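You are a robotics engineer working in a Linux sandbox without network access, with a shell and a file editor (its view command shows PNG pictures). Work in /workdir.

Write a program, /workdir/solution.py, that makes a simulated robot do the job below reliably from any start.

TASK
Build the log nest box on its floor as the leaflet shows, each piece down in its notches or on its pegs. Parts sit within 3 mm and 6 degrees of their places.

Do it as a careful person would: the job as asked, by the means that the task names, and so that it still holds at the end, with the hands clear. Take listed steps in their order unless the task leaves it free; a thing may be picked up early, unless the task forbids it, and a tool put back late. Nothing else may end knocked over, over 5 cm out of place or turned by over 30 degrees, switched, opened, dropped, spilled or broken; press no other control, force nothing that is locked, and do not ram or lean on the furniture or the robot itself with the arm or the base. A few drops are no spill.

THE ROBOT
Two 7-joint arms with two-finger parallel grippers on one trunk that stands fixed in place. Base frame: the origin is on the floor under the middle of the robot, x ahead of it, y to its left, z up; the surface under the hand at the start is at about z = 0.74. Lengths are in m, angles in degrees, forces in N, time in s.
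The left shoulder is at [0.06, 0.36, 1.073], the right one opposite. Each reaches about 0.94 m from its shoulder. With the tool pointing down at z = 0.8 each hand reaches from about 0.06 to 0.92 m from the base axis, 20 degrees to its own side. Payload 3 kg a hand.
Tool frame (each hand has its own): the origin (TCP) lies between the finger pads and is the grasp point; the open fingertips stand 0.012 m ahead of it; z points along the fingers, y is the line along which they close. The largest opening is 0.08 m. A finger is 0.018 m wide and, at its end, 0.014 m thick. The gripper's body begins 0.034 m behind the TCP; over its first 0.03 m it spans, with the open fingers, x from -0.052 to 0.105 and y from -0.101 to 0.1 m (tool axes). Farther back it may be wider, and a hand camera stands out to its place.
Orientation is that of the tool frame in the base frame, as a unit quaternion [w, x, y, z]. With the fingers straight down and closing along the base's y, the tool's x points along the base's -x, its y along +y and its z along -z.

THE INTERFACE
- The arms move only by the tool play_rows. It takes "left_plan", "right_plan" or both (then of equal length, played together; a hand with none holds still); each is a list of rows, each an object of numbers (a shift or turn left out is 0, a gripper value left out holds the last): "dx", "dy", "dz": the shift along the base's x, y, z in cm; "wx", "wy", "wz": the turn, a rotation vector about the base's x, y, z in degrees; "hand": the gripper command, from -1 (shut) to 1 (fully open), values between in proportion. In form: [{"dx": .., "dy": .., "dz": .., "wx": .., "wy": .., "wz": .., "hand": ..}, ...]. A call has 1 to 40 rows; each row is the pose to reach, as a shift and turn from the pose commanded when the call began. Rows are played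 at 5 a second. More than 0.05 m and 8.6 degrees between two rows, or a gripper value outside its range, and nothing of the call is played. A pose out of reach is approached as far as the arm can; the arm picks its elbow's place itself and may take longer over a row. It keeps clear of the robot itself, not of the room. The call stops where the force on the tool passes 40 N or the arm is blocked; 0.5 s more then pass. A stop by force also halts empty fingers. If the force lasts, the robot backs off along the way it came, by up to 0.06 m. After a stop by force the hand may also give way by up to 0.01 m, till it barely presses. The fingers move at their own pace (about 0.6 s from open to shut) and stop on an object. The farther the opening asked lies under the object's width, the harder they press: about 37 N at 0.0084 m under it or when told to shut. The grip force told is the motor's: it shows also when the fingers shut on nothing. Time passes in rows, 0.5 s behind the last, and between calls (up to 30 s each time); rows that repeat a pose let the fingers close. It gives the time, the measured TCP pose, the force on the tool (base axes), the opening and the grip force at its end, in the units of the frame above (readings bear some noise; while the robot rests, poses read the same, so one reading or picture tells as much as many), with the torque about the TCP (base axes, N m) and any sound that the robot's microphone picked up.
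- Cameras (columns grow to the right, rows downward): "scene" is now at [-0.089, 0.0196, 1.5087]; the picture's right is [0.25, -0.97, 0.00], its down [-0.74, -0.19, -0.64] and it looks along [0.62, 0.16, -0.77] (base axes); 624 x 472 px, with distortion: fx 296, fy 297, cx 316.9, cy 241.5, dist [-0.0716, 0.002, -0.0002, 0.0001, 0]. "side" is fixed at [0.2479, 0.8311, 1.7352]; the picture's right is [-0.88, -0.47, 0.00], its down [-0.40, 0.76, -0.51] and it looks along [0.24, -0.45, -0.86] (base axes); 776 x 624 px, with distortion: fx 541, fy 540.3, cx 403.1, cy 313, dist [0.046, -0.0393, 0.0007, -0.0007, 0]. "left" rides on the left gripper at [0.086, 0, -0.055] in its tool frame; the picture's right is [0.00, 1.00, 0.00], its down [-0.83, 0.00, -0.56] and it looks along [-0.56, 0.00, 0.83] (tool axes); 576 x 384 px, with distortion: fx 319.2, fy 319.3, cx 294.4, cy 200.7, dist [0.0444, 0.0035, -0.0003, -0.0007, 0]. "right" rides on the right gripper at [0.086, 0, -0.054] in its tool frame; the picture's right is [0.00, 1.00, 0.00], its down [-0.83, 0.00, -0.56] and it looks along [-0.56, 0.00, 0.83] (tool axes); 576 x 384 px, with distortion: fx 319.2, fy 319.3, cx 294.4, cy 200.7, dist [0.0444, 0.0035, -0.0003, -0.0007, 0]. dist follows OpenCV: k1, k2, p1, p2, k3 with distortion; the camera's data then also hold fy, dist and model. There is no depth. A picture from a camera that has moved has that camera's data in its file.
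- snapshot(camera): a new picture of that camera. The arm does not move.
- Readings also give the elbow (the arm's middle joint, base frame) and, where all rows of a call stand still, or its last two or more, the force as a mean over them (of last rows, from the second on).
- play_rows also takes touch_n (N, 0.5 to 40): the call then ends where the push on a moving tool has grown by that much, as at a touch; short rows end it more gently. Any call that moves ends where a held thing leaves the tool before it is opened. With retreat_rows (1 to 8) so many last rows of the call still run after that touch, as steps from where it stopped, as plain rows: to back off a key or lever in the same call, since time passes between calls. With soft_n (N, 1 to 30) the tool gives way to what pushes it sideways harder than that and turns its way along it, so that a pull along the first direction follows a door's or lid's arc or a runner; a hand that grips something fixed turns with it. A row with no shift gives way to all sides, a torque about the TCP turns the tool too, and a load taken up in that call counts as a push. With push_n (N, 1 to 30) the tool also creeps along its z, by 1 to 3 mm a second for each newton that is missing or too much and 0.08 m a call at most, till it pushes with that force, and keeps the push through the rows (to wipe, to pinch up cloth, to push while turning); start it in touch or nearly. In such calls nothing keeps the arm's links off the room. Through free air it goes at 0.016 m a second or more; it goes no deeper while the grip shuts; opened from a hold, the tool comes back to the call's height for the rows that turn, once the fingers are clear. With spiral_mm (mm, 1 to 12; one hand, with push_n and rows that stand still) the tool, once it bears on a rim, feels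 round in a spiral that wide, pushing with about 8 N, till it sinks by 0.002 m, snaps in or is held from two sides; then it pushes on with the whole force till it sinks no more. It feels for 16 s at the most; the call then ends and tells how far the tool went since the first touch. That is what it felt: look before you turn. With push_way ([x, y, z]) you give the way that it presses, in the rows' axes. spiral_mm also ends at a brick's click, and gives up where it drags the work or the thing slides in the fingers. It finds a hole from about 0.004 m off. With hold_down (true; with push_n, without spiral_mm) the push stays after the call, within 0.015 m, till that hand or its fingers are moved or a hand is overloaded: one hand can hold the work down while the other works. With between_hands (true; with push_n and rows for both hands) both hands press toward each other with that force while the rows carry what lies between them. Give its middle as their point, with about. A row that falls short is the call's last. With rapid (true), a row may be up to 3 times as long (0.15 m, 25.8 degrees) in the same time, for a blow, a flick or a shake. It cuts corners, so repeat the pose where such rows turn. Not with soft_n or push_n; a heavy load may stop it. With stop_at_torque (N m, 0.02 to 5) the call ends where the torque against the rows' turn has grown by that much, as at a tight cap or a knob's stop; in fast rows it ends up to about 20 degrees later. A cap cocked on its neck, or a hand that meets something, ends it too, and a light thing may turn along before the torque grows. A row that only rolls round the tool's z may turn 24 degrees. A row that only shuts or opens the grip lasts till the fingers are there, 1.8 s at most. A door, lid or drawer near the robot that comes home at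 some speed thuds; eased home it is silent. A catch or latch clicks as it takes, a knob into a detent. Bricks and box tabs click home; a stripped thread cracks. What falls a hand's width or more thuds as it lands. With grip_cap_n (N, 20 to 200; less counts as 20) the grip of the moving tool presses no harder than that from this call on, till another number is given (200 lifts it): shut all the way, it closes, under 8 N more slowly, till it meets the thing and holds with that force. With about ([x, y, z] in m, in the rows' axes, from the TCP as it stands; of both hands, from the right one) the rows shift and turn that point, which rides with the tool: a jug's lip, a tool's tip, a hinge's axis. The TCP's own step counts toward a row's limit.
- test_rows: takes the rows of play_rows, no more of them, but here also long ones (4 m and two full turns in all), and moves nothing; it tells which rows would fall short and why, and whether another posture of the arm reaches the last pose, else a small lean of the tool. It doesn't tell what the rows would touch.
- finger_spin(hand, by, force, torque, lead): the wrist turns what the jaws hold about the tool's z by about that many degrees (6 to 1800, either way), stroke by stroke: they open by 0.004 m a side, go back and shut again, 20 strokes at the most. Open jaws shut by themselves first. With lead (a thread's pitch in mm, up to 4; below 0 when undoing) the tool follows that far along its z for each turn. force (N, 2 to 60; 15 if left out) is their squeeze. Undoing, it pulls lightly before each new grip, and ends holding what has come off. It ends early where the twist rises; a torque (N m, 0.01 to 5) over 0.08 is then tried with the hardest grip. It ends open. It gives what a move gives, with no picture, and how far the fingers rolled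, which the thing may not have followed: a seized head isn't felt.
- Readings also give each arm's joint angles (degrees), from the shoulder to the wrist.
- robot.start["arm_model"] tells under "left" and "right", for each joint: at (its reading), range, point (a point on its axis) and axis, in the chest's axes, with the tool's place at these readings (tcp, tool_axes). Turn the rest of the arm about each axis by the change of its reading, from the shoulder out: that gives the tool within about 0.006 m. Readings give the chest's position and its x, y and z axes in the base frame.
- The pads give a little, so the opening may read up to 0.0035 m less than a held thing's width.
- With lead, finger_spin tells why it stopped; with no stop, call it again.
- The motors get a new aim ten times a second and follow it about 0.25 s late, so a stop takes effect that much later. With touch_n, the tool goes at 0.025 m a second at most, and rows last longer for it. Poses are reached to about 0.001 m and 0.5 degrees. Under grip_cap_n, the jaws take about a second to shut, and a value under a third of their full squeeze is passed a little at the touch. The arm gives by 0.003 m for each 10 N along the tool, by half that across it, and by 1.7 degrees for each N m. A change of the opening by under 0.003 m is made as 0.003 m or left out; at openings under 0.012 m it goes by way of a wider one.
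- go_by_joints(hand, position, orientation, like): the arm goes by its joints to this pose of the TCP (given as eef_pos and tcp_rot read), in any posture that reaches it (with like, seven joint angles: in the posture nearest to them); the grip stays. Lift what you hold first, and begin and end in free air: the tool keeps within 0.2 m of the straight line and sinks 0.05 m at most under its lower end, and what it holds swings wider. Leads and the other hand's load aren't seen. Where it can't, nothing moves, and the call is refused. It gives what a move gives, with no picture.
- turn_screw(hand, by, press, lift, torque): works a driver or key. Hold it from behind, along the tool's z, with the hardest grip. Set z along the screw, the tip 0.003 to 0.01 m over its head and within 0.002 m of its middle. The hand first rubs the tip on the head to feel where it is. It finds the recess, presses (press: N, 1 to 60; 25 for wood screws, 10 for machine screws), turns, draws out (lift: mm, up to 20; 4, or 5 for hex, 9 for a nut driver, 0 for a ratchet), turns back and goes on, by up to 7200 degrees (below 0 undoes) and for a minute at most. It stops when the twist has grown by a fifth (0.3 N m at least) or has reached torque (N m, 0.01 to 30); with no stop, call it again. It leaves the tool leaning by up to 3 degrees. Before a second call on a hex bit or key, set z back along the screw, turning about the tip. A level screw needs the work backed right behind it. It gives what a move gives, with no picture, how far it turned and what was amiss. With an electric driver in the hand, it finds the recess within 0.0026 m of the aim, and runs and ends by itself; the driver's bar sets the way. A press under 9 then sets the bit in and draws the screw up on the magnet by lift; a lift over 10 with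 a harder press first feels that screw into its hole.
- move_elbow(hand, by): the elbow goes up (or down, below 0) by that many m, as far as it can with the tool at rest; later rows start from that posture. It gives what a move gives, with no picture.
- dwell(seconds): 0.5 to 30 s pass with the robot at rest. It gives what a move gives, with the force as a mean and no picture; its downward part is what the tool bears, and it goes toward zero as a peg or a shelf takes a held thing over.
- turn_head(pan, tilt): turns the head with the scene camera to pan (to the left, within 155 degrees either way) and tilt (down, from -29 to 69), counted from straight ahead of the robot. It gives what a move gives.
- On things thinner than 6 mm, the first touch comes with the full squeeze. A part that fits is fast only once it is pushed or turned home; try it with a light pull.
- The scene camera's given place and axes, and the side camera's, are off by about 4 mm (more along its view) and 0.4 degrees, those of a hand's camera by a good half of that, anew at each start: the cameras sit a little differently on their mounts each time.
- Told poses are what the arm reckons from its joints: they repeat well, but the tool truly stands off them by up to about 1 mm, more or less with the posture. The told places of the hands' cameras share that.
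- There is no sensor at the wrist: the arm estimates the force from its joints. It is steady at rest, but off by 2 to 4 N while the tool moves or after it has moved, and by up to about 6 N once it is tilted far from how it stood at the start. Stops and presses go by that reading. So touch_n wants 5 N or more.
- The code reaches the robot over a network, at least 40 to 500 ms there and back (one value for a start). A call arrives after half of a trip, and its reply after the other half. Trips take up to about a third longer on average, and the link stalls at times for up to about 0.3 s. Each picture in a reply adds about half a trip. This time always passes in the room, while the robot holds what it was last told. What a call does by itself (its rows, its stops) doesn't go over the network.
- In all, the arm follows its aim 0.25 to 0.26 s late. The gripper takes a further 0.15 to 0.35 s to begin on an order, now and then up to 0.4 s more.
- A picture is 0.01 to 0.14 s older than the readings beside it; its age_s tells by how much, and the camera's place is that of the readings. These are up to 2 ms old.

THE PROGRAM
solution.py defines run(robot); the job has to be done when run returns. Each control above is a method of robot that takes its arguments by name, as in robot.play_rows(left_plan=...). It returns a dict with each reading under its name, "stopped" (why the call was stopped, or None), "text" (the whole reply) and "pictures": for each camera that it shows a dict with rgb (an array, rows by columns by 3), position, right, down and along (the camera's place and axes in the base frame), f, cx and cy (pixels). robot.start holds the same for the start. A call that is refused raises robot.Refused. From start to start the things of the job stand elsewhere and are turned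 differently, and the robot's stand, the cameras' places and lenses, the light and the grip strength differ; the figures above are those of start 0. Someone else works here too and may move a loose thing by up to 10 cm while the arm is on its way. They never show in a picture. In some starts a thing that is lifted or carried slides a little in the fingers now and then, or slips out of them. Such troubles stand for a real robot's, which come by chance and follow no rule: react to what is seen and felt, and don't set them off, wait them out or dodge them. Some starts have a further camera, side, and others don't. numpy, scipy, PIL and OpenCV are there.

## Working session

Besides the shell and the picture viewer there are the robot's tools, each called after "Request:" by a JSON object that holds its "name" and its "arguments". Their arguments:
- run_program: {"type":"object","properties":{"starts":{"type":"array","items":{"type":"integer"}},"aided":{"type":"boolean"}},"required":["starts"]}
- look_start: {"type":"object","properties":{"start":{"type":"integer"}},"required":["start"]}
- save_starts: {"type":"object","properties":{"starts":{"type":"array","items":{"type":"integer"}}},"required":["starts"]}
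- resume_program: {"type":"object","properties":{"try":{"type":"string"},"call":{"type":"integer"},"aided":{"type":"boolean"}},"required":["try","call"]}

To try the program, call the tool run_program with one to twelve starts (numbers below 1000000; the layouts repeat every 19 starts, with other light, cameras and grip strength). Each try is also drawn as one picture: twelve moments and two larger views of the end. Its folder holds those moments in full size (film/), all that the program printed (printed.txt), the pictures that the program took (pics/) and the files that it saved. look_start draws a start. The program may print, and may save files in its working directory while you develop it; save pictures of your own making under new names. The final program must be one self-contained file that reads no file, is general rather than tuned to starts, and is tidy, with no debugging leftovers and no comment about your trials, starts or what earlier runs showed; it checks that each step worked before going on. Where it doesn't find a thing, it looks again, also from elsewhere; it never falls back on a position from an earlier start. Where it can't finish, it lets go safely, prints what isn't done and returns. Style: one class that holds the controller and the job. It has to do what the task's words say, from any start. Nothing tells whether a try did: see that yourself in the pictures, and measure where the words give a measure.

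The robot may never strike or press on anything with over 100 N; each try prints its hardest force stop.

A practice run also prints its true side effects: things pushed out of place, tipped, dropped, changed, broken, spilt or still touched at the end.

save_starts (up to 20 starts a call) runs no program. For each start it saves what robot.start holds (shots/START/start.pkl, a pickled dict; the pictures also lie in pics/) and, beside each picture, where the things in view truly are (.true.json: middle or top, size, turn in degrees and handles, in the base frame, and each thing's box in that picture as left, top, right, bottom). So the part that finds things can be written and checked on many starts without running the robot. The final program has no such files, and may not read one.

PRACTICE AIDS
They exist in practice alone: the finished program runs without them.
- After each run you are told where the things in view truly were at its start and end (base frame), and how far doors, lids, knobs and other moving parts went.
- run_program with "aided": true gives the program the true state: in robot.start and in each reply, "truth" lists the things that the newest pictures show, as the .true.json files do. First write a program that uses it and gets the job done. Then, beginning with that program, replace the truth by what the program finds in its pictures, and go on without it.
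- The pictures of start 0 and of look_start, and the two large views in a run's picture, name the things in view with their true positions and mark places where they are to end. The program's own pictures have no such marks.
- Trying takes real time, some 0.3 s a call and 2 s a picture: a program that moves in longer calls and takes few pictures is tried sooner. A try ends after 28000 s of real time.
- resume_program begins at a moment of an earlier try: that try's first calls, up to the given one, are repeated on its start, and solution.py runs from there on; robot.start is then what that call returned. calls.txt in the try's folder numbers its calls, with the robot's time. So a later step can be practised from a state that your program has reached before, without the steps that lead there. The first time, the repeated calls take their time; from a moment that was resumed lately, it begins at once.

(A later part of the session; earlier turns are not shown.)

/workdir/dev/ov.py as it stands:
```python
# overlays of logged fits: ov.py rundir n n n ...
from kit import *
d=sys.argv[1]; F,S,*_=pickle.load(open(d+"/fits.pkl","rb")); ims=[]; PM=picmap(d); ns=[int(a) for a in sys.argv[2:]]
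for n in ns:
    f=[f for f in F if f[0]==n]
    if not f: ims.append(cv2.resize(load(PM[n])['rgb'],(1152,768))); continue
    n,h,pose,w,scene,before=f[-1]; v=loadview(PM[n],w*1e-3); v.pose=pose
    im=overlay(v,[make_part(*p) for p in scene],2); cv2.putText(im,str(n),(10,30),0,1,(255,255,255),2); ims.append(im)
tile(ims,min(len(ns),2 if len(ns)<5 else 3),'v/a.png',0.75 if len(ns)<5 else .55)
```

```bash
cd /workdir && for s in 1 2 3 6 8; do echo "=== $s"; grep -n -B6 -A2 PRINT runs/010_start$s/log.txt | cut -d- -f2- | cut -c1-210 | head -60; done
```

```text
=== 1
[123 265s]    lower short 0.26 dF [-3.1 -1.1 -0.3] w 0.0213 err [-0.3 -0.3  0.3  0.1 -0.1 -0.2]
[126 268s]    fit floor [-0.5 -0.2  0.3  0.   0.1 -0. ] like 0.46 agr 0.80 amt 639
[126 268s]    fit short log [-0.9  0.6  1.5 -0.1  1.  -0. ] like 0.85 agr 0.86 amt 277
[127 268s] == step 5 build left long log [0.786 0.631] cost 5.7 open 38 grip [-18.    0.    4.5   0.    0.    0. ] 2s
[129 275s]    fit long log [-0.8  0.5  0.5  0.  -0.  -0. ] like 0.78 agr 0.84 amt 250
[133 286s] STOP left stopped in row 4 (left hand): the held thing left the tool; the commanded pose is now the measured one [0.7227, 0.5185, 0.852] [-1.3, 0.6, -0.1] 0.0 {}
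45:[133 286s] PRINT Step 5: the long log left the fingers.
[163 332s] survey from 133 house 4 {'long log': 6, 'short log': 4, 'roof': 2, 'ridge': 1, 'gable': 2, 'chimney': 1} [0.78 0.83 0.84 0.85]
[164 332s] == step 5 build left long log [0.77  0.577] cost 5.3 open 38 grip [-18.    0.    4.5   0.    0.    0. ] 2s
-
[272 574s]    search short log [ 0.1 -0.1  1.6 -0.  -0.4 -0. ] score 0.79
[272 574s]    fit floor [ 0.4  0.1  1.   0.   0.  -0. ] like 0.53 agr 0.54 amt 596
[273 578s]    lower short 1.65 dF [-1.6 -1.7  2.9] w 0.0217 err [ 0.5  0.1  1.6 -0.4 -0.   0. ]
[276 582s]    fit floor [-0.3 -0.2  0.4  0.  -0.1 -0.1] like 0.77 agr 0.71 amt 995
[276 582s]    fit short log [-0.5 -0.4  2.2 -0.1  1.1 -0.2] like 0.86 agr 0.86 amt 279
[291 609s] survey from 276 house 12 {'long log': 2, 'roof': 2, 'ridge': 1, 'gable': 2, 'chimney': 1} [0.78 0.84 0.87 0.89]
121:[291 609s] PRINT Step 13: the left hand did not get where it should.
[305 630s] survey from 291 house 12 {'long log': 2, 'roof': 2, 'ridge': 1, 'gable': 2, 'chimney': 1} [0.78 0.84 0.87 0.89]
123:[305 630s] PRINT Step 13: the left hand did not get where it should.
[319 652s] survey from 305 house 12 {'long log': 2, 'roof': 2, 'ridge': 1, 'gable': 2, 'chimney': 1} [0.78 0.84 0.87 0.89]
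125:[319 652s] PRINT Step 13: the left hand did not get where it should.
[333 672s] survey from 319 house 12 {'long log': 2, 'roof': 2, 'ridge': 1, 'gable': 2, 'chimney': 1} [0.78 0.84 0.87 0.89]
127:[333 672s] PRINT Step 13: the left hand did not get where it should.
=== 2
[82 182s]    lower short 0.65 dF [-1.1 -0.3  2.6] w 0.0211 err [ 0.2  0.2  0.7  0.1  0.1 -0.2]
[85 187s]    fit floor [ 0.2 -0.3  0.   0.  -0.  -0. ] like 0.37 agr 0.71 amt 650
[85 187s]    fit short log [-1.3 -0.   2.2 -0.1  0.9 -0.1] like 0.84 agr 0.84 amt 278
[115 236s] survey from 85 house 3 {'roof': 2, 'long log': 7, 'short log': 5, 'gable': 2, 'chimney': 1} [0.78 0.79 0.8  0.81]
[116 236s] == step 4 build right short log [ 0.48  -0.075] cost 4.7 open 38 grip [-3.   0.   4.5  0.   0.   0. ] 1s
[118 257s]    fit short log [ 0.8  0.9 -0.1  0.   0.  -0. ] like 0.90 agr 0.91 amt 252
39:[120 264s] PRINT Step 4: the fingers did not close on the short log.
[153 318s] survey from 122 house 3 {'roof': 2, 'short log': 5, 'long log': 7, 'gable': 2, 'chimney': 1} [0.75 0.79 0.79 0.79]
[154 318s] == step 4 build right short log [ 0.505 -0.029] cost 5.4 open 32 grip [-3.   0.   4.5  0.   0.   0. ] 1s
-
[240 526s] STOP left stopped in row 6 (left hand): the force on the tool changed by as much as was asked; the commanded pose now lies on the row's line, as far along as the tool got [0.5625, 0.1371, 0.8346] [0.
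[240 526s]    lower short 14.81 dF [-0.3  1.1  3.1] w 0.0211 err [ 0.1  0.  14.8 -0.2 -0.2 -0.3]
[242 527s]    search long log [ 0.1 -0.1 -0.3 -0.1  0.1  0.1] score 0.71
[242 527s]    fit floor [ 0.1  0.1  0.8 -0.  -0.1  0. ] like 0.17 agr 0.65 amt 526
[243 530s] STOP left stopped in row 7 (left hand): the force on the tool changed by as much as was asked; the commanded pose now lies on the row's line, as far along as the tool got [0.5626, 0.1364, 0.8345] [0.
[243 530s]    lower short 14.40 dF [-1.3 -0.3  3. ] w 0.0211 err [ 0.6 -0.7 14.4 -0.2 -0.   0.2]
103:[243 530s] PRINT Step 9: the long log does not go down.
[244 532s] Traceback (most recent call last):
  File "solution.py", line 1134, in run
=== 3
[50 123s]    fit floor [ 0.2  0.1 -0.1 -0.  -0.   0.1] like 0.73 agr 0.74 amt 180
[51 127s]    lower short 1.40 dF [-2.7  1.3  3.3] w 0.0213 err [ 0.2 -0.2  1.4 -0.1 -0.2 -0.2]
[54 132s]    fit floor [-0.1 -0.2 -0.6  0.  -0.1 -0.1] like 0.81 agr 0.81 amt 535
[54 132s]    fit long log [-0.   0.4  1.  -0.2  0.5  0.1] like 0.87 agr 0.89 amt 286
[55 132s] == step 2 build left long log [0.759 0.426] cost 5.3 open 38 grip [-18.    0.    4.5   0.    0.    0. ] 2s
[57 139s]    fit long log [-0.4  0.2  0.1 -0.   0.   0. ] like 0.87 agr 0.88 amt 285
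15:[59 147s] PRINT Step 2: the fingers did not close on the long log.
[91 203s] survey from 61 house 1 {'roof': 2, 'long log': 7, 'short log': 6, 'ridge': 1, 'gable': 2, 'chimney': 1} [0.8  0.83 0.84 0.84]
[92 203s] == step 2 build left long log [0.621 0.64 ] cost 5.8 open 38 grip [-18.    0.    4.5   0.    0.    0. ] 2s
-
[116 275s]    lower short 0.57 dF [1.1 3.  3.8] w 0.0213 err [0.5 0.  0.6 0.1 0.3 0.2]
[119 280s]    fit floor [-0.1 -0.4  0.1 -0.   0.  -0. ] like 0.65 agr 0.82 amt 667
[119 280s]    fit short log [-1.9  0.1  3.8 -0.5  1.5  0.3] like 0.78 agr 0.79 amt 273
[120 280s] == step 4 build left short log [0.663 0.04 ] cost 5.5 open 38 grip [-3.   0.   4.5  0.   0.   0. ] 1s
[122 285s]    fit short log [ 0.7  0.3 -0.1 -0.   0.   0.1] like 0.84 agr 0.85 amt 271
[125 294s] STOP left stopped in row 6 (left hand): the held thing left the tool; the commanded pose is now the measured one [0.6623, 0.043, 0.8094] [-1.3, -0.9, -0.1] 0.0 {}
38:[125 294s] PRINT Step 4: the short log left the fingers.
[157 353s] survey from 127 house 3 {'roof': 2, 'short log': 5, 'long log': 6, 'ridge': 1, 'gable': 2, 'chimney': 1} [0.81 0.84 0.85 0.85]
[158 353s] == step 4 build left short log [0.664 0.041] cost 5.5 open 38 grip [-3.   0.   4.5  0.   0.   0. ] 1s
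=== 6
[162 330s]    lower short 1.49 dF [-1.5  0.   3.8] w 0.0213 err [ 0.2  0.   1.5  0.3 -0.3 -0.1]
[165 334s]    fit floor [-0.   0.2 -0.   0.   0.   0. ] like 0.53 agr 0.79 amt 816
[165 334s]    fit short log [-1.  -0.3  1.9  0.2  0.9  0.2] like 0.84 agr 0.85 amt 275
[166 334s] == step 9 build left long log [0.484 0.388] cost 6.6 open 32 grip [-18.    0.    4.5   0.    0.    0. ] 1s
[168 339s]    fit long log [ 0.6  0.6  0.5  0.  -0.   0.1] like 0.86 agr 0.88 amt 285
[171 347s] STOP left stopped in row 8 (left hand): the held thing left the tool; the commanded pose is now the measured one [0.4828, 0.4052, 0.8458] [0.0, -0.8, 0.5] 0.0 {}
87:[171 347s] PRINT Step 9: the long log left the fingers.
[203 395s] survey from 173 house 8 {'roof': 2, 'short log': 2, 'ridge': 1, 'long log': 3, 'chimney': 1, 'gable': 2} [0.77 0.83 0.84 0.85]
[204 395s] == step 9 build left long log [0.532 0.4  ] cost 5.7 open 38 grip [-18.    0.    4.5   0.    0.    0. ] 1s
[206 410s]    fit long log [-0.3  0.6  0.2  0.   0.   0. ] like 0.91 agr 0.92 amt 285
[207 414s] STOP left stopped in row 16 (left hand): the force on the tool changed by as much as was asked; the commanded pose now lies on the row's line, as far along as the tool got [0.5319, 0.3817, 0.7743] [0
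92:[207 414s] PRINT Step 9: the fingers met something beside the long log.
[239 460s] survey from 209 house 8 {'short log': 2, 'roof': 2, 'ridge': 1, 'long log': 3, 'chimney': 1, 'gable': 2} [0.78 0.78 0.84 0.85]
[240 460s] == step 9 build left long log [0.532 0.4  ] cost 5.7 open 38 grip [-18.    0.    4.5   0.    0.    0. ] 1s
[242 480s]    fit long log [-0.6  0.5  0.5  0.  -0.  -0.1] like 0.93 agr 0.93 amt 285
[243 485s] STOP left stopped in row 16 (left hand): the force on the tool changed by as much as was asked; the commanded pose now lies on the row's line, as far along as the tool got [0.5324, 0.3814, 0.7742] [-
97:[243 485s] PRINT Step 9: the fingers met something beside the long log.
[275 531s] survey from 245 house 8 {'roof': 2, 'short log': 2, 'ridge': 1, 'long log': 3, 'chimney': 1, 'gable': 2} [0.77 0.79 0.81 0.84]
[276 531s] == step 9 build left long log [0.532 0.4  ] cost 5.7 open 38 grip [-18.    0.    4.5   0.    0.    0. ] 1s
[278 552s]    fit long log [-0.4  0.2  0.2  0.   0.  -0.1] like 0.91 agr 0.92 amt 285
[279 556s] STOP left stopped in row 16 (left hand): the force on the tool changed by as much as was asked; the commanded pose now lies on the row's line, as far along as the tool got [0.5315, 0.3814, 0.7741] [-
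102:[279 556s] PRINT Step 9: the fingers met something beside the long log.
=== 8
[50 110s]    fit floor [ 0.  -0.4 -0.4 -0.   0.  -0.2] like 0.74 agr 0.74 amt 166
[51 114s]    lower short 0.77 dF [-1.5  0.3  2.1] w 0.0214 err [ 0.4 -0.2  0.8 -0.1  0.2  0.1]
[54 118s]    fit floor [-0.   0.1 -0.3 -0.   0.   0.1] like 0.81 agr 0.80 amt 528
[54 118s]    fit long log [-1.2  0.   2.6 -0.4  0.7  0.2] like 0.80 agr 0.85 amt 265
[55 118s] == step 2 build left long log [0.605 0.706] cost 5.5 open 38 grip [-18.    0.    4.5   0.    0.    0. ] 2s
[57 123s]    fit long log [-0.   0.1 -0.  -0.   0.  -0.1] like 0.86 agr 0.88 amt 290
15:[59 130s] PRINT Step 2: the fingers did not close on the long log.
[91 175s] survey from 61 house 1 {'roof': 2, 'long log': 7, 'short log': 6, 'ridge': 1, 'gable': 2, 'chimney': 1} [0.81 0.86 0.87 0.87]
[92 175s] == step 2 build left long log [0.695 0.55 ] cost 5.8 open 38 grip [-18.    0.    4.5   0.    0.    0. ] 2s
-
[203 405s] STOP left stopped in row 8 (left hand): the force on the tool changed by as much as was asked; the commanded pose now lies on the row's line, as far along as the tool got [0.6369, 0.2367, 0.8271] [1.
[203 405s]    lower short 14.11 dF [ 0.2 -0.3  2.2] w 0.0212 err [ 0.4 -0.1 14.1 -0.2 -0.5 -0.3]
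[205 406s]    search long log [ 0.4 -0.3  0.6 -0.3 -0.6 -0.1] score 0.96
[205 406s]    fit floor [ 0.5 -0.  -0.6  0.  -0.   0. ] like 0.68 agr 0.56 amt 314
[206 408s] STOP left stopped in row 6 (left hand): the force on the tool changed by as much as was asked; the commanded pose now lies on the row's line, as far along as the tool got [0.6367, 0.2378, 0.8276] [0.
[206 408s]    lower short 16.02 dF [-3.1 -0.1  4.2] w 0.0212 err [ 0.2  0.4 16.  -0.2 -0.2  0.1]
97:[206 408s] PRINT Step 9: the long log does not go down.
[208 416s] STOP left None [0.3416, 0.6143, 1.0801] [2.3, -1.6, -0.6] 0.08 {'heard': 'thud'}
[237 454s] survey from 207 house 8 {'roof': 2, 'short log': 2, 'long log': 3, 'ridge': 1, 'gable': 2, 'chimney': 1} [0.78 0.86 0.87 0.88]
[238 454s] == step 9 ASIDE left long log [0.534 0.535] cost 13.7 open 25 grip [-30.    0.    4.5   0.    0.    0. ] 2s
[240 475s]    fit long log [-0.2  0.1  0.   0.   0.   0.1] like 0.88 agr 0.89 amt 283
[241 479s] STOP left stopped in row 17 (left hand): the force on the tool changed by as much as was asked; the commanded pose now lies on the row's line, as far along as the tool got [0.5342, 0.5654, 0.7704] [1
103:[241 479s] PRINT Step 9: the fingers met something beside the long log.
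[256 505s] survey from 242 house 8 {'roof': 2, 'short log': 2, 'long log': 3, 'ridge': 1, 'gable': 2, 'chimney': 1} [0.78 0.86 0.87 0.88]
105:[256 505s] PRINT Step 9: the left hand did not get where it should.
[270 526s] survey from 256 house 8 {'roof': 2, 'short log': 2, 'long log': 3, 'ridge': 1, 'gable': 2, 'chimney': 1} [0.78 0.86 0.87 0.88]
107:[270 526s] PRINT Step 9: the left hand did not get where it should.
```

```bash
cd /workdir && python dev/ov.py runs/010_start6 206 168 && cp v/a.png v/b.png; python dev/ov.py runs/010_start2 236 242 && cp v/a.png v/c.png;  python dev/ov.py runs/010_start8 199 205 240; sed -n 86,104p runs/010_start8/log.txt | cut -c1-330; sed -n 90,102p runs/010_start2/log.txt | cut -c1-330
```

```text
[199 397s]    fit floor [ 0.7  0.1  0.4  0.  -0.  -0.6] like 0.60 agr 0.61 amt 331
[200 401s] STOP left stopped in row 10 (left hand): the force on the tool changed by as much as was asked; the commanded pose now lies on the row's line, as far along as the tool got [0.637, 0.2363, 0.8263] [0.6, -0.6, 1.1] 0.0212 {}
[200 401s]    lower short 10.13 dF [0.2 0.2 0.8] w 0.0212 err [ 0.9 -0.7 10.1  0.1 -0.3 -0.1]
[202 402s]    search long log [ 0.4  0.   2.  -0.3 -1.  -0.2] score 0.97
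[202 402s]    fit floor [ 0.9 -0.2 -0.3 -0.  -0.  -0. ] like 0.63 agr 0.54 amt 323
[203 405s] STOP left stopped in row 8 (left hand): the force on the tool changed by as much as was asked; the commanded pose now lies on the row's line, as far along as the tool got [0.6369, 0.2367, 0.8271] [1.6, -1.5, 0.9] 0.0212 {}
[203 405s]    lower short 14.11 dF [ 0.2 -0.3  2.2] w 0.0212 err [ 0.4 -0.1 14.1 -0.2 -0.5 -0.3]
[205 406s]    search long log [ 0.4 -0.3  0.6 -0.3 -0.6 -0.1] score 0.96
[205 406s]    fit floor [ 0.5 -0.  -0.6  0.  -0.   0. ] like 0.68 agr 0.56 amt 314
[206 408s] STOP left stopped in row 6 (left hand): the force on the tool changed by as much as was asked; the commanded pose now lies on the row's line, as far along as the tool got [0.6367, 0.2378, 0.8276] [0.5, -0.4, 2.0] 0.0212 {}
[206 408s]    lower short 16.02 dF [-3.1 -0.1  4.2] w 0.0212 err [ 0.2  0.4 16.  -0.2 -0.2  0.1]
[206 408s] PRINT Step 9: the long log does not go down.
[208 416s] STOP left None [0.3416, 0.6143, 1.0801] [2.3, -1.6, -0.6] 0.08 {'heard': 'thud'}
[237 454s] survey from 207 house 8 {'roof': 2, 'short log': 2, 'long log': 3, 'ridge': 1, 'gable': 2, 'chimney': 1} [0.78 0.86 0.87 0.88]
[238 454s] == step 9 ASIDE left long log [0.534 0.535] cost 13.7 open 25 grip [-30.    0.    4.5   0.    0.    0. ] 2s
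[240 475s]    fit long log [-0.2  0.1  0.   0.   0.   0.1] like 0.88 agr 0.89 amt 283
[241 479s] STOP left stopped in row 17 (left hand): the force on the tool changed by as much as was asked; the commanded pose now lies on the row's line, as far along as the tool got [0.5342, 0.5654, 0.7704] [1.7, -1.9, -1.9] 0.0253 {}
[241 479s] PRINT Step 9: the fingers met something beside the long log.
[256 505s] survey from 242 house 8 {'roof': 2, 'short log': 2, 'long log': 3, 'ridge': 1, 'gable': 2, 'chimney': 1} [0.78 0.86 0.87 0.88]
[234 516s]    fit floor [ 0.3 -0.5  0.9 -0.  -0.  -0. ] like 0.17 agr 0.66 amt 732
[236 518s]    search long log [ 0.4  0.1  0.2 -0.1 -0.2 -0.2] score 0.72
[236 518s]    fit floor [-0.3 -0.   0.9 -0.  -0.1 -0.1] like 0.21 agr 0.64 amt 537
[237 521s] STOP left stopped in row 7 (left hand): the force on the tool changed by as much as was asked; the commanded pose now lies on the row's line, as far along as the tool got [0.5626, 0.1369, 0.8345] [-0.4, -0.5, 1.3] 0.0211 {}
[237 521s]    lower short 14.10 dF [-0.2  0.1  1.4] w 0.0211 err [ 0.6  0.  14.1 -0.1 -0.1 -0.2]
[239 522s]    search long log [-0.6  0.   0.5 -0.  -0.1 -0.1] score 0.73
[239 522s]    fit floor [ 0.2 -0.2  0.8 -0.  -0.1 -0. ] like 0.20 agr 0.65 amt 540
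[240 526s] STOP left stopped in row 6 (left hand): the force on the tool changed by as much as was asked; the commanded pose now lies on the row's line, as far along as the tool got [0.5625, 0.1371, 0.8346] [0.2, 1.1, 1.4] 0.0211 {}
[240 526s]    lower short 14.81 dF [-0.3  1.1  3.1] w 0.0211 err [ 0.1  0.  14.8 -0.2 -0.2 -0.3]
[242 527s]    search long log [ 0.1 -0.1 -0.3 -0.1  0.1  0.1] score 0.71
[242 527s]    fit floor [ 0.1  0.1  0.8 -0.  -0.1  0. ] like 0.17 agr 0.65 amt 526
[243 530s] STOP left stopped in row 7 (left hand): the force on the tool changed by as much as was asked; the commanded pose now lies on the row's line, as far along as the tool got [0.5626, 0.1364, 0.8345] [0.0, 0.8, 1.5] 0.0211 {}
[243 530s]    lower short 14.40 dF [-1.3 -0.3  3. ] w 0.0211 err [ 0.6 -0.7 14.4 -0.2 -0.   0.2]
```

View /workdir/v/b.png

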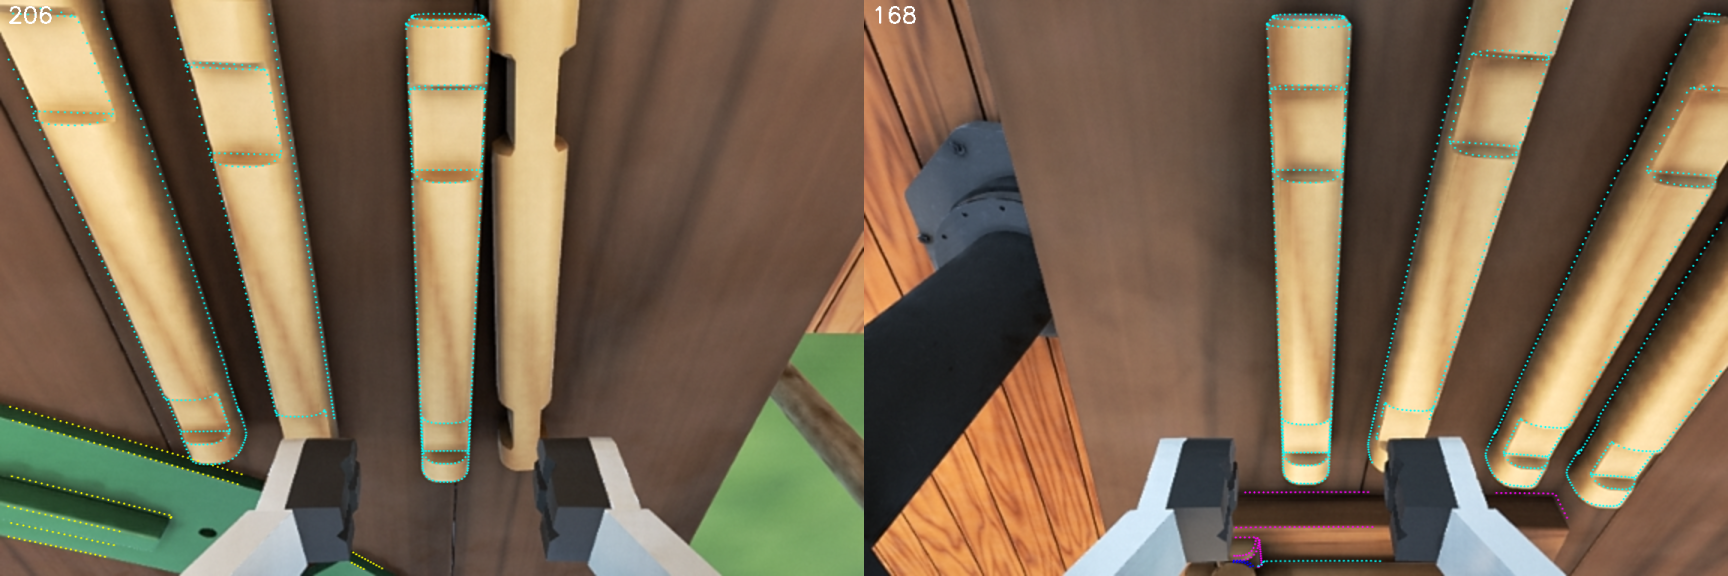

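View /workdir/v/c.png

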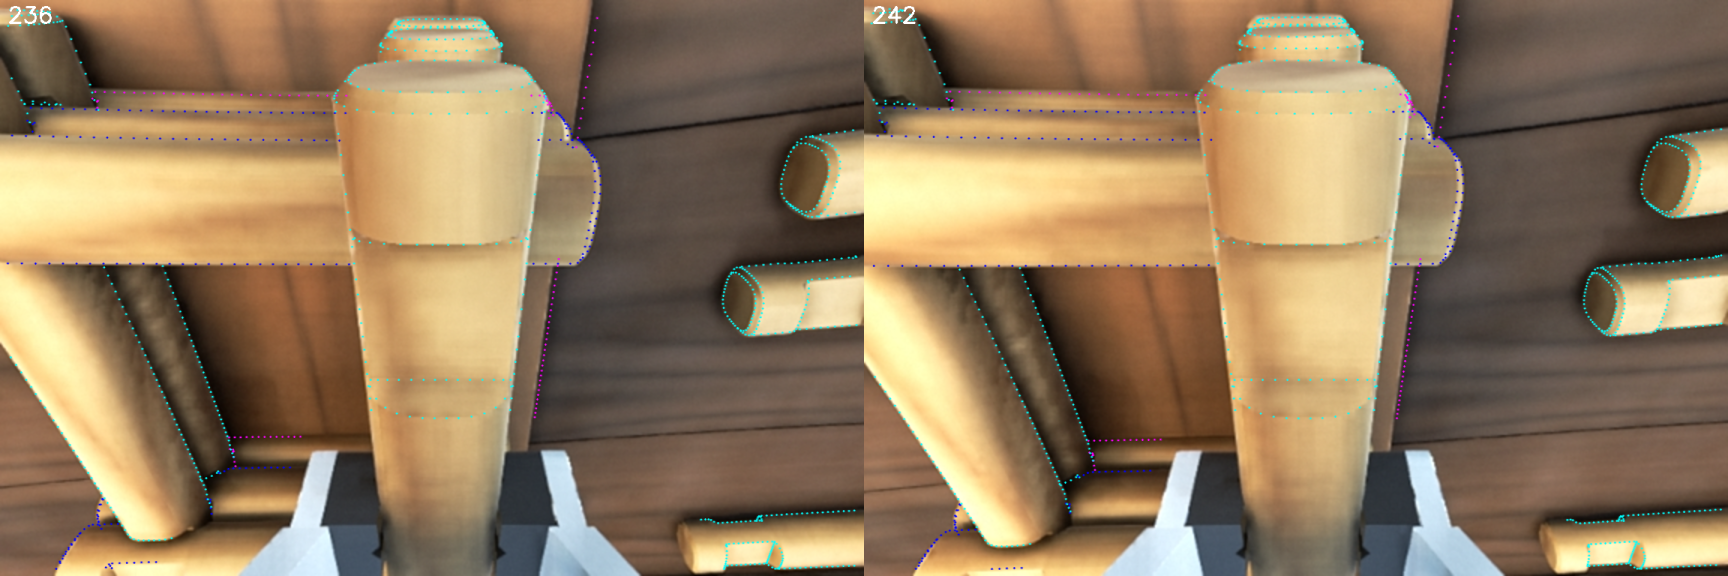

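View /workdir/v/a.png

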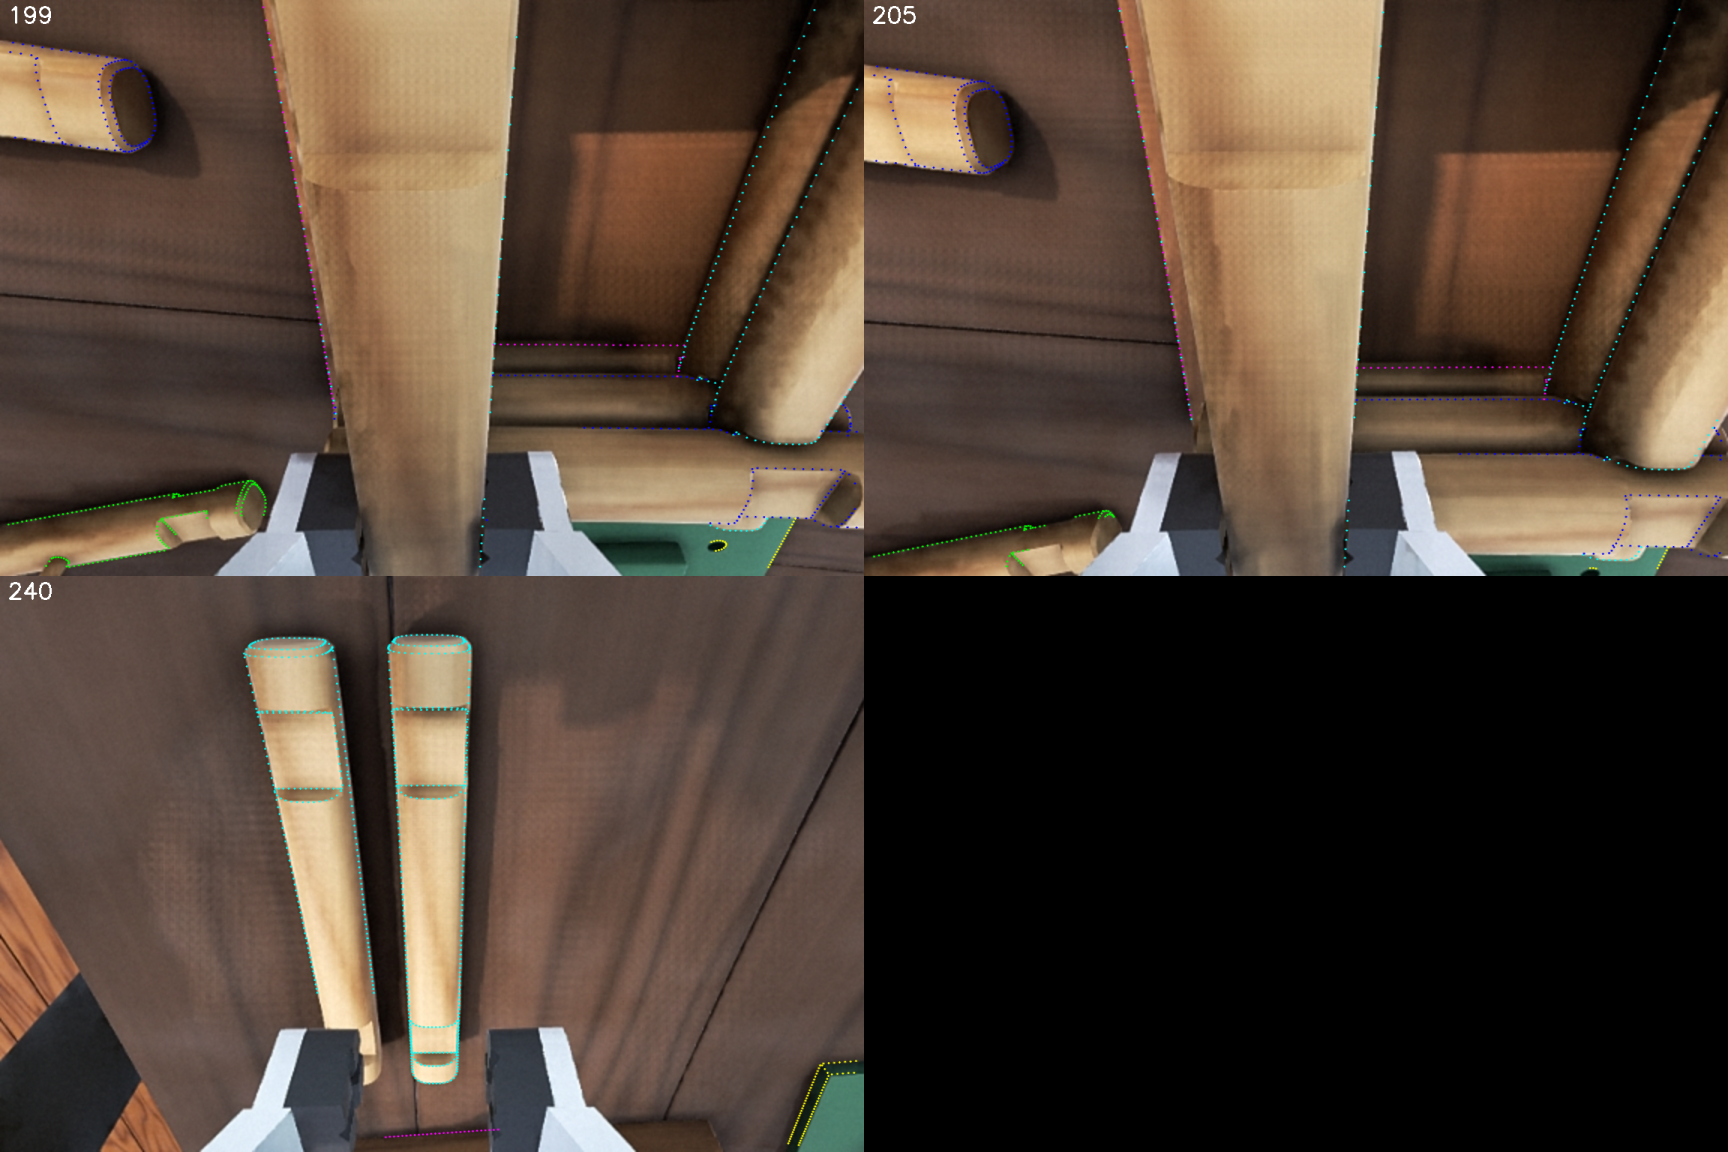

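```bash
cd /workdir && grep -E "PRINT|ASIDE|STOP|TEST|survey|low elbow" runs/010_start7/log.txt | cut -c1-230 | sed 's/the commanded pose[^[]*//' | head -50; echo; grep -h -E "search" runs/010_start*/log.txt | python -c "
import sys,re,numpy as np
R=[]
for l in sys.stdin:
    v=np.array(re.findall(r'\[([^\]]*)\]',l)[1].split(),float); R.append(v)
print(len(R),np.percentile(np.abs(R),[50,90,99],axis=0).round(1))"; for s in 1 2 3 4 5 6 7 8; do grep -H search runs/010_start$s/log.txt | python -c "
import sys,re,numpy as np
for l in sys.stdin:
    v=np.array(re.findall(r'\[([^\]]*)\]',l)[1].split(),float)
    if abs(v[0])>2.5 or abs(v[2])>2.8 or abs(v[4])>2: print(l[9:15],l.split(':')[1].strip())" | head -12; done
```

```text
[40 79s] survey from 0 house 0 {'roof': 2, 'long log': 8, 'short log': 6, 'ridge': 1, 'chimney': 1, 'gable': 2} [0.78 0.79 0.79 0.81]
[61 123s] STOP left stopped in row 7 (left hand): the held thing left the tool; [0.4597, 0.3116, 0.8457] [2.2, -1.7, 0.3] 0.0 {}
[61 123s] PRINT Step 2: the long log left the fingers.
[91 165s] survey from 61 house 1 {'short log': 6, 'long log': 6, 'roof': 2, 'ridge': 1, 'chimney': 1, 'gable': 2} [0.77 0.78 0.8  0.81]
[102 205s] STOP left stopped in row 12 (left hand): the force on the tool changed by as much as was asked; [0.3554, 0.2558, 0.7754] [-0.2, 1.5, 3.7] 0.021
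[116 231s] STOP left stopped in row 13 (left hand): the force on the tool changed by as much as was asked; [0.404, 0.1721, 0.7902] [1.7, -0.5, 0.5] 0.0212
[144 287s] STOP left stopped in row 13 (left hand): the force on the tool changed by as much as was asked; [0.4511, 0.2581, 0.7988] [-0.8, -0.5, 2.6] 0.02
[153 306s] STOP left stopped in row 8 (left hand): the held thing left the tool; [0.3658, 0.4603, 0.8448] [0.0, -0.8, -0.7] 0.0 {}
[153 306s] PRINT Step 6: the long log left the fingers.
[169 328s] survey from 155 house 5 {'long log': 3, 'roof': 2, 'short log': 4, 'ridge': 1, 'chimney': 1, 'gable': 2} [0.8  0.81 0.82 0.82]
[169 328s] PRINT Step 6: the left hand did not get where it should.
[199 365s] survey from 169 house 5 {'long log': 5, 'roof': 2, 'short log': 4, 'ridge': 1, 'chimney': 1, 'gable': 2} [0.76 0.82 0.82 0.85]
[200 365s] == step 6 ASIDE left long log [0.506 0.337] cost 5.7 open 38 grip [-85.    0.    4.5   0.    0.    0. ] 2s
[251 476s] STOP left stopped in row 13 (left hand): the force on the tool changed by as much as was asked; [0.4009, 0.3032, 0.8099] [0.4, 0.3, 0.9] 0.0212
[279 537s] STOP left stopped in row 13 (left hand): the force on the tool changed by as much as was asked; [0.3555, 0.2537, 0.8228] [0.2, -0.1, 3.5] 0.021
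[327 633s] == step 14 ASIDE left long log [0.682 0.451] cost 6.6 open 38 grip [-85.    0.    4.5   0.    0.    0. ] 1s
[336 654s] STOP left stopped in row 16 (left hand): the force on the tool changed by as much as was asked; [0.5597, 0.4744, 0.7557] [2.3, -1.3, 0.1] 0.021
[350 676s] STOP left stopped in row 13 (left hand): the force on the tool changed by as much as was asked; [0.3555, 0.2545, 0.8421] [0.6, -0.7, 2.6] 0.021
[353 681s] STOP left stopped in row 13 (left hand): the force on the tool changed by as much as was asked; [0.3552, 0.2539, 0.8423] [0.5, -0.8, 2.1] 0.021
[356 686s] STOP left stopped in row 13 (left hand): the force on the tool changed by as much as was asked; [0.3552, 0.2536, 0.842] [0.7, -0.4, -0.1] 0.021
[418 806s] TEST left hand would fall short: row 10, 11 (row 10: the arm would meet the robot's body; short by 0.028 m and 1.0 degrees; another posture of the arm reaches the last pose)
[419 806s] TEST left hand would fall short: row 10, 11 (row 10: the arm would meet the robot's body; short by 0.051 m and 3.0 degrees; another posture of the arm reaches the last pose)
[420 806s] TEST left hand would fall short: row 9, 10, 11 (row 9: the arm would meet the robot's body; short by 0.103 m and 20.0 degrees; another posture of the arm reaches the last pose)
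[421 806s] TEST left hand would fall short: row 9, 10, 11 (row 9: the arm would meet the robot's body; short by 0.096 m and 18.0 degrees; another posture of the arm reaches the last pose)
[422 806s] TEST left hand would fall short: row 10, 11 (row 10: the arm would meet the robot's body; short by 0.083 m and 5.0 degrees; another posture of the arm reaches the last pose)
[423 806s] TEST left hand would fall short: row 9, 10, 11 (row 9: the arm would meet the robot's body; short by 0.006 m and 1.0 degrees; another posture of the arm reaches the last pose)
[424 806s] TEST left hand would fall short: row 10, 11 (row 10: the arm would meet the robot's body; short by 0.085 m and 0.0 degrees; another posture of the arm reaches the last pose)
[425 806s] TEST left hand would fall short: row 9, 10, 11 (row 9: joint 4 at its end (1 is at the shoulder); short by 0.111 m and 21.0 degrees; another posture of the arm reaches the last pose)
[426 806s] TEST left hand would fall short: row 9, 10, 11 (row 9: the arm would meet the robot's body; short by 0.054 m and 11.0 degrees; another posture of the arm reaches the last pose)
[427 806s] TEST left hand would fall short: row 8, 9, 10, 11 (row 8: the arm would meet the robot's body; short by 0.005 m and 1.0 degrees; another posture of the arm reaches the last pose)
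[428 806s] TEST left hand would fall short: row 9, 10, 11 (row 9: the arm would meet the robot's body; short by 0.129 m and 24.0 degrees; another posture of the arm reaches the last pose)
[429 806s] TEST left hand would fall short: row 9, 10, 11 (row 9: joint 2, 4 at its end (1 is at the shoulder); short by 0.109 m and 21.0 degrees; another posture of the arm reaches the last pose)
[430 806s] TEST left hand would fall short: row 9, 10, 11 (row 9: the arm would meet the robot's body; short by 0.022 m and 4.0 degrees; another posture of the arm reaches the last pose)
[431 806s] TEST left hand would fall short: row 8, 9, 10, 11 (row 8: joint 4 at its end (1 is at the shoulder); short by 0.027 m and 4.0 degrees; another posture of the arm reaches the last pose)
[432 806s] == step 19 ASIDE left roof [0.472 0.697] cost 1.7 open 30 grip [ 0.   0.  19.5  0.   0.   0. ] 3s
[441 828s] STOP left stopped in row 6 (left hand): the held thing left the tool; [0.4579, 0.5977, 0.7793] [0.3, -1.9, 1.5] 0.0 {}
[441 828s] PRINT Step 19: the roof left the fingers.
[473 869s] survey from 443 house 18 {'roof': 1, 'chimney': 1} [0.9 0.9]
[474 869s] TEST left hand would fall short: row 8, 9, 10 (row 8: joint 4 at its end (1 is at the shoulder); short by 0.064 m and 22.0 degrees; another posture of the arm reaches the last pose)
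[475 869s] TEST left hand would fall short: row 8, 9, 10 (row 8: the arm would meet the robot's body; short by 0.057 m and 18.0 degrees; another posture of the arm reaches the last pose)
[476 869s] TEST left hand would fall short: row 9, 10, 11 (row 9: the arm would meet the robot's body; short by 0.078 m and 11.0 degrees; another posture of the arm reaches the last pose)
[477 869s] TEST left hand would fall short: row 8, 9, 10 (row 8: the arm would meet the robot's body; short by 0.069 m and 25.0 degrees; another posture of the arm reaches the last pose)
[478 869s] TEST left hand would fall short: row 9, 10, 11 (row 9: the arm would meet the robot's body; short by 0.089 m and 13.0 degrees; another posture of the arm reaches the last pose)
[479 869s] TEST left hand would fall short: row 8, 9, 10 (row 8: the arm would meet the robot's body; short by 0.087 m and 30.0 degrees; another posture of the arm reaches the last pose)
[480 869s] TEST left hand would fall short: row 11, 12, 13 (row 11: the arm would meet the robot's body; short by 0.135 m and 31.0 degrees; another posture of the arm reaches the last pose)
[481 869s] TEST left hand would fall short: row 8, 9, 10 (row 8: joint 4 at its end (1 is at the shoulder); short by 0.073 m and 28.0 degrees; another posture of the arm reaches the last pose)
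[482 869s] TEST left hand would fall short: row 11, 12, 13 (row 11: the arm would meet the robot's body; short by 0.138 m and 31.0 degrees; another posture of the arm reaches the last pose)
[483 869s] TEST left hand would fall short: row 11, 12, 13 (row 11: the arm would meet the robot's body; short by 0.135 m and 31.0 degrees; another posture of the arm reaches the last pose)
[484 869s] TEST left hand would fall short: row 7, 8, 9, 10 (row 7: the arm would meet the robot's body; short by 0.005 m and 2.0 degrees; another posture of the arm reaches the last pose)
[485 869s] == step 19 ASIDE left roof [0.456 0.597] cost 1.5 open 30 grip [ 0.   0.  19.5  0.   0.   0. ] 2s

277 [[0.4 0.3 0.4 0.1 0.2 0.1]
 [1.6 0.8 1.4 0.6 0.8 0.5]
 [5.6 1.2 5.6 0.8 2.9 0.9]]
start2 [161 349s]    search short log [-2.6 -0.4  0.1 -0.6  0.2  0.3] score 0.68
start2 [175 379s]    search long log [ 1.4 -0.5  5.9 -0.6 -2.3  0.1] score 0.65
start2 [177 382s]    search long log [ 0.3  0.1 -4.5  0.3  1.9 -0.1] score 0.72
start2 [190 417s]    search long log [-0.7 -0.2  3.5  0.3 -0.3  0.1] score 0.67
start3 [206 488s]    search long log [15.4  0.8  2.6 -0.6  1.3 -0.1] score 0.59
start3 [208 491s]    search long log [-12.1   0.6  -1.8   0.7  -2.    0. ] score 0.70
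start3 [306 721s]    search long log [ 3.6  0.9  2.  -0.7 -1.  -1. ] score 0.70
start3 [378 896s]    search roof [-3.3  0.8 -3.3 -1.6  0.5  0.4] score 0.54
start4 [48 112s]    search long log [-0.2  0.7  5.8  0.6 -0.7 -0.3] score 0.64
start4 [50 114s]    search long log [ 0.5  0.3 -5.5  0.1  0.8  0. ] score 0.72
start4 [263 573s]    search gable [ 2.7  0.3 -0.8 -0.8  0.7 -0.1] score 0.77
start5 [207 423s]    search short log [-1.   0.1 -0.8 -0.   2.1  0. ] score 0.80
start5 [264 538s]    search gable [ 3.  -0.1 -1.5 -0.1  0.5  0.4] score 0.82
start5 [292 591s]    search ridge [-3.1  1.1  0.  -0.4  0.4 -0.1] score 0.66
start7 [48 100s]    search long log [ 1.7  0.6 -2.3 -0.7  3.1 -0.2] score 0.82
start7 [113 225s]    search short log [-0.9 -0.5 -3.4 -0.7  0.5  0.3] score 0.70
start7 [220 415s]    search long log [ 0.2  0.5 -2.6 -0.5  3.1 -0.3] score 0.77
start7 [276 531s]    search long log [-1.3  0.3 -1.3 -0.2  4.7  0. ] score 0.80
start7 [278 533s]    search long log [ 0.9  0.3  0.9 -0.1 -2.8 -0.4] score 0.74
start7 [334 648s]    search long log [-3.5 -0.1  6.2 -0.6 -2.2 -0. ] score 0.75
start7 [396 762s]    search ridge [-3.1  0.1  4.3 -0.2 -2.   0.4] score 0.68
start7 [398 764s]    search ridge [ 1.5  0.2 -3.1  0.6  1.6  0.1] score 0.72
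start7 [411 797s]    search roof [ 1.3  0.5 -4.3 -0.2 -0.2 -0.1] score 0.80
start7 [516 916s]    search roof [-1.1  0.  -3.3  0.2 -0.1  0. ] score 0.89
start8 [197 395s]    search long log [-19.    0.3   0.5   0.2  -0.3   0.6] score 0.85
```

```bash
cd /workdir && for s in 3 4 5; do echo "== $s"; grep -E "ASIDE|STOP|TEST|survey|low elbow" runs/010_start$s/log.txt | sed 's/the commanded pose[^[]*//' | cut -c1-200; done; grep -h "lower short" runs/010_start[345]/log.txt | awk '{printf "%s ", $5}'; grep -h "STOP\|low elb" runs/010_start[18]/log.txt | tail -8 | cut -c1-250
```

```text
== 3
[40 98s] survey from 0 house 0 {'long log': 8, 'roof': 2, 'short log': 6, 'ridge': 1, 'gable': 2, 'chimney': 1} [0.79 0.82 0.84 0.84]
[91 203s] survey from 61 house 1 {'roof': 2, 'long log': 7, 'short log': 6, 'ridge': 1, 'gable': 2, 'chimney': 1} [0.8  0.83 0.84 0.84]
[125 294s] STOP left stopped in row 6 (left hand): the held thing left the tool; [0.6623, 0.043, 0.8094] [-1.3, -0.9, -0.1] 0.0 {}
[157 353s] survey from 127 house 3 {'roof': 2, 'short log': 5, 'long log': 6, 'ridge': 1, 'gable': 2, 'chimney': 1} [0.81 0.84 0.85 0.85]
[186 434s] == step 6 ASIDE left roof [0.775 0.198] cost 3.0 open 30 grip [ 0.   0.  19.5  0.   0.   0. ] 1s
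[309 728s] STOP left stopped in row 13 (left hand): the force on the tool changed by as much as was asked; [0.5693, 0.3125, 0.8427] [-1.7, 0.0, 1.6] 0.0214 {}
== 4
[40 91s] survey from 0 house 0 {'long log': 8, 'roof': 2, 'short log': 6, 'ridge': 1, 'gable': 2, 'chimney': 1} [0.8  0.83 0.84 0.84]
[137 307s] STOP left stopped in row 13 (left hand): the force on the tool changed by as much as was asked; [0.3653, 0.1737, 0.8092] [-0.7, 0.6, 1.7] 0.0212 {}
[309 675s] STOP left stopped in row 13 (left hand): the force on the tool changed by as much as was asked; [0.4218, 0.244, 0.8846] [1.0, 0.1, -0.4] 0.0134 {}
== 5
[40 81s] survey from 0 house 0 {'roof': 2, 'long log': 8, 'short log': 6, 'ridge': 1, 'gable': 2, 'chimney': 1} [0.83 0.85 0.87 0.87]
[229 466s] == step 14 ASIDE left long log [0.903 0.352] cost 16.5 open 29 grip [-18.   -3.9  10.8  20.    0.    0. ] 1s
[232 476s] low elbow left [0.378, 0.4308, 1.045]
[233 478s] low elbow left [0.377, 0.431, 1.0448]
[314 631s] TEST left hand would fall short: row 10, 11, 12 (row 10: joint 1 at its end (1 is at the shoulder); short by 0.046 m and 11.0 degrees; another posture of the arm reaches the last pose)
[315 631s] TEST left hand would fall short: row 4, 5, 6, 7, 8, 9, 10, 11 (row 4: joint 1, 7 at its end (1 is at the shoulder); short by 0.019 m and 5.0 degrees; another posture of the arm reaches the 
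[316 631s] TEST left hand would fall short: row 10, 11 (row 10: joint 1 at its end (1 is at the shoulder); short by 0.036 m and 9.0 degrees; another posture of the arm reaches the last pose)
[317 631s] TEST left hand would fall short: row 10, 11 (row 10: joint 1 at its end (1 is at the shoulder); short by 0.009 m and 2.0 degrees; another posture of the arm reaches the last pose)
[318 631s] TEST left hand would fall short: row 8, 9, 10, 11 (row 8: joint 1 at its end (1 is at the shoulder); short by 0.077 m and 29.0 degrees; another posture of the arm reaches the last pose)
[319 631s] TEST left hand would fall short: row 11 (row 11: joint 1 at its end (1 is at the shoulder); short by 0.011 m and 0.0 degrees; another posture of the arm reaches the last pose)
[320 631s] TEST left hand would fall short: row 7, 8, 9, 10, 11 (row 7: joint 1 at its end (1 is at the shoulder); short by 0.028 m and 7.0 degrees; another posture of the arm reaches the last pose)
[321 631s] TEST left hand would fall short: row 5, 8, 9, 10, 11 (row 5: joint 1, 7 at its end (1 is at the shoulder); short by 0.023 m and 1.0 degrees; another posture of the arm reaches the last pose
[322 631s] TEST left hand would fall short: row 10, 11 (row 10: joint 1 at its end (1 is at the shoulder); short by 0.015 m and 4.0 degrees; another posture of the arm reaches the last pose)
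[323 631s] TEST left hand would fall short: row 4, 5, 6, 12, 13, 14, 15, 16 (row 4: joint 1, 7 at its end (1 is at the shoulder); short by 0.019 m and 5.0 degrees; another posture of the arm reaches t
[324 631s] TEST left hand would fall short: row 8, 9, 10, 11 (row 8: joint 1 at its end (1 is at the shoulder); short by 0.074 m and 29.0 degrees; another posture of the arm reaches the last pose)
[325 631s] TEST left hand would fall short: row 7, 8, 9, 10, 11 (row 7: joint 1 at its end (1 is at the shoulder); short by 0.01 m and 3.0 degrees; another posture of the arm reaches the last pose)
[329 644s] low elbow left [0.3839, 0.3939, 1.0492]
[330 645s] low elbow left [0.3839, 0.3939, 1.0492]
1.40 0.98 0.57 0.96 1.43 0.67 1.12 0.98 1.00 0.80 1.18 0.83 0.55 2.66 1.49 0.73 0.22 1.63 1.36 2.50 -0.57 0.44 0.64 0.41 1.46 0.94 0.37 2.18 0.99 0.20 0.32 1.03 1.72 0.66 0.16 -0.38 0.30 1.25 1.10 1.50 0.18 0.43 1.38 0.66 0.44 0.86 0.64 0.78 0.76 0.79 0.40 2.04 1.00 1.16 0.18 0.62 -0.17 -0.18 1.18 0.43 0.63 0.10 [133 286s] STOP left stopped in row 4 (left hand): the held thing left the tool; the commanded pose is now the measured one [0.7227, 0.5185, 0.852] [-1.3, 0.6, -0.1] 0.0 {}
[244 515s] STOP left stopped in row 13 (left hand): the force on the tool changed by as much as was asked; the commanded pose now lies on the row's line, as far along as the tool got [0.5123, 0.2028, 0.8207] [-1.0, 0.4, -0.5] 0.0213 {}
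[130 265s] STOP left stopped in row 13 (left hand): the force on the tool changed by as much as was asked; the commanded pose now lies on the row's line, as far along as the tool got [0.6618, 0.29, 0.7878] [1.8, -2.9, 2.3] 0.0212 {}
[200 401s] STOP left stopped in row 10 (left hand): the force on the tool changed by as much as was asked; the commanded pose now lies on the row's line, as far along as the tool got [0.637, 0.2363, 0.8263] [0.6, -0.6, 1.1] 0.0212 {}
[203 405s] STOP left stopped in row 8 (left hand): the force on the tool changed by as much as was asked; the commanded pose now lies on the row's line, as far along as the tool got [0.6369, 0.2367, 0.8271] [1.6, -1.5, 0.9] 0.0212 {}
[206 408s] STOP left stopped in row 6 (left hand): the force on the tool changed by as much as was asked; the commanded pose now lies on the row's line, as far along as the tool got [0.6367, 0.2378, 0.8276] [0.5, -0.4, 2.0] 0.0212 {}
[208 416s] STOP left None [0.3416, 0.6143, 1.0801] [2.3, -1.6, -0.6] 0.08 {'heard': 'thud'}
[241 479s] STOP left stopped in row 17 (left hand): the force on the tool changed by as much as was asked; the commanded pose now lies on the row's line, as far along as the tool got [0.5342, 0.5654, 0.7704] [1.7, -1.9, -1.9] 0.0253 {}
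```

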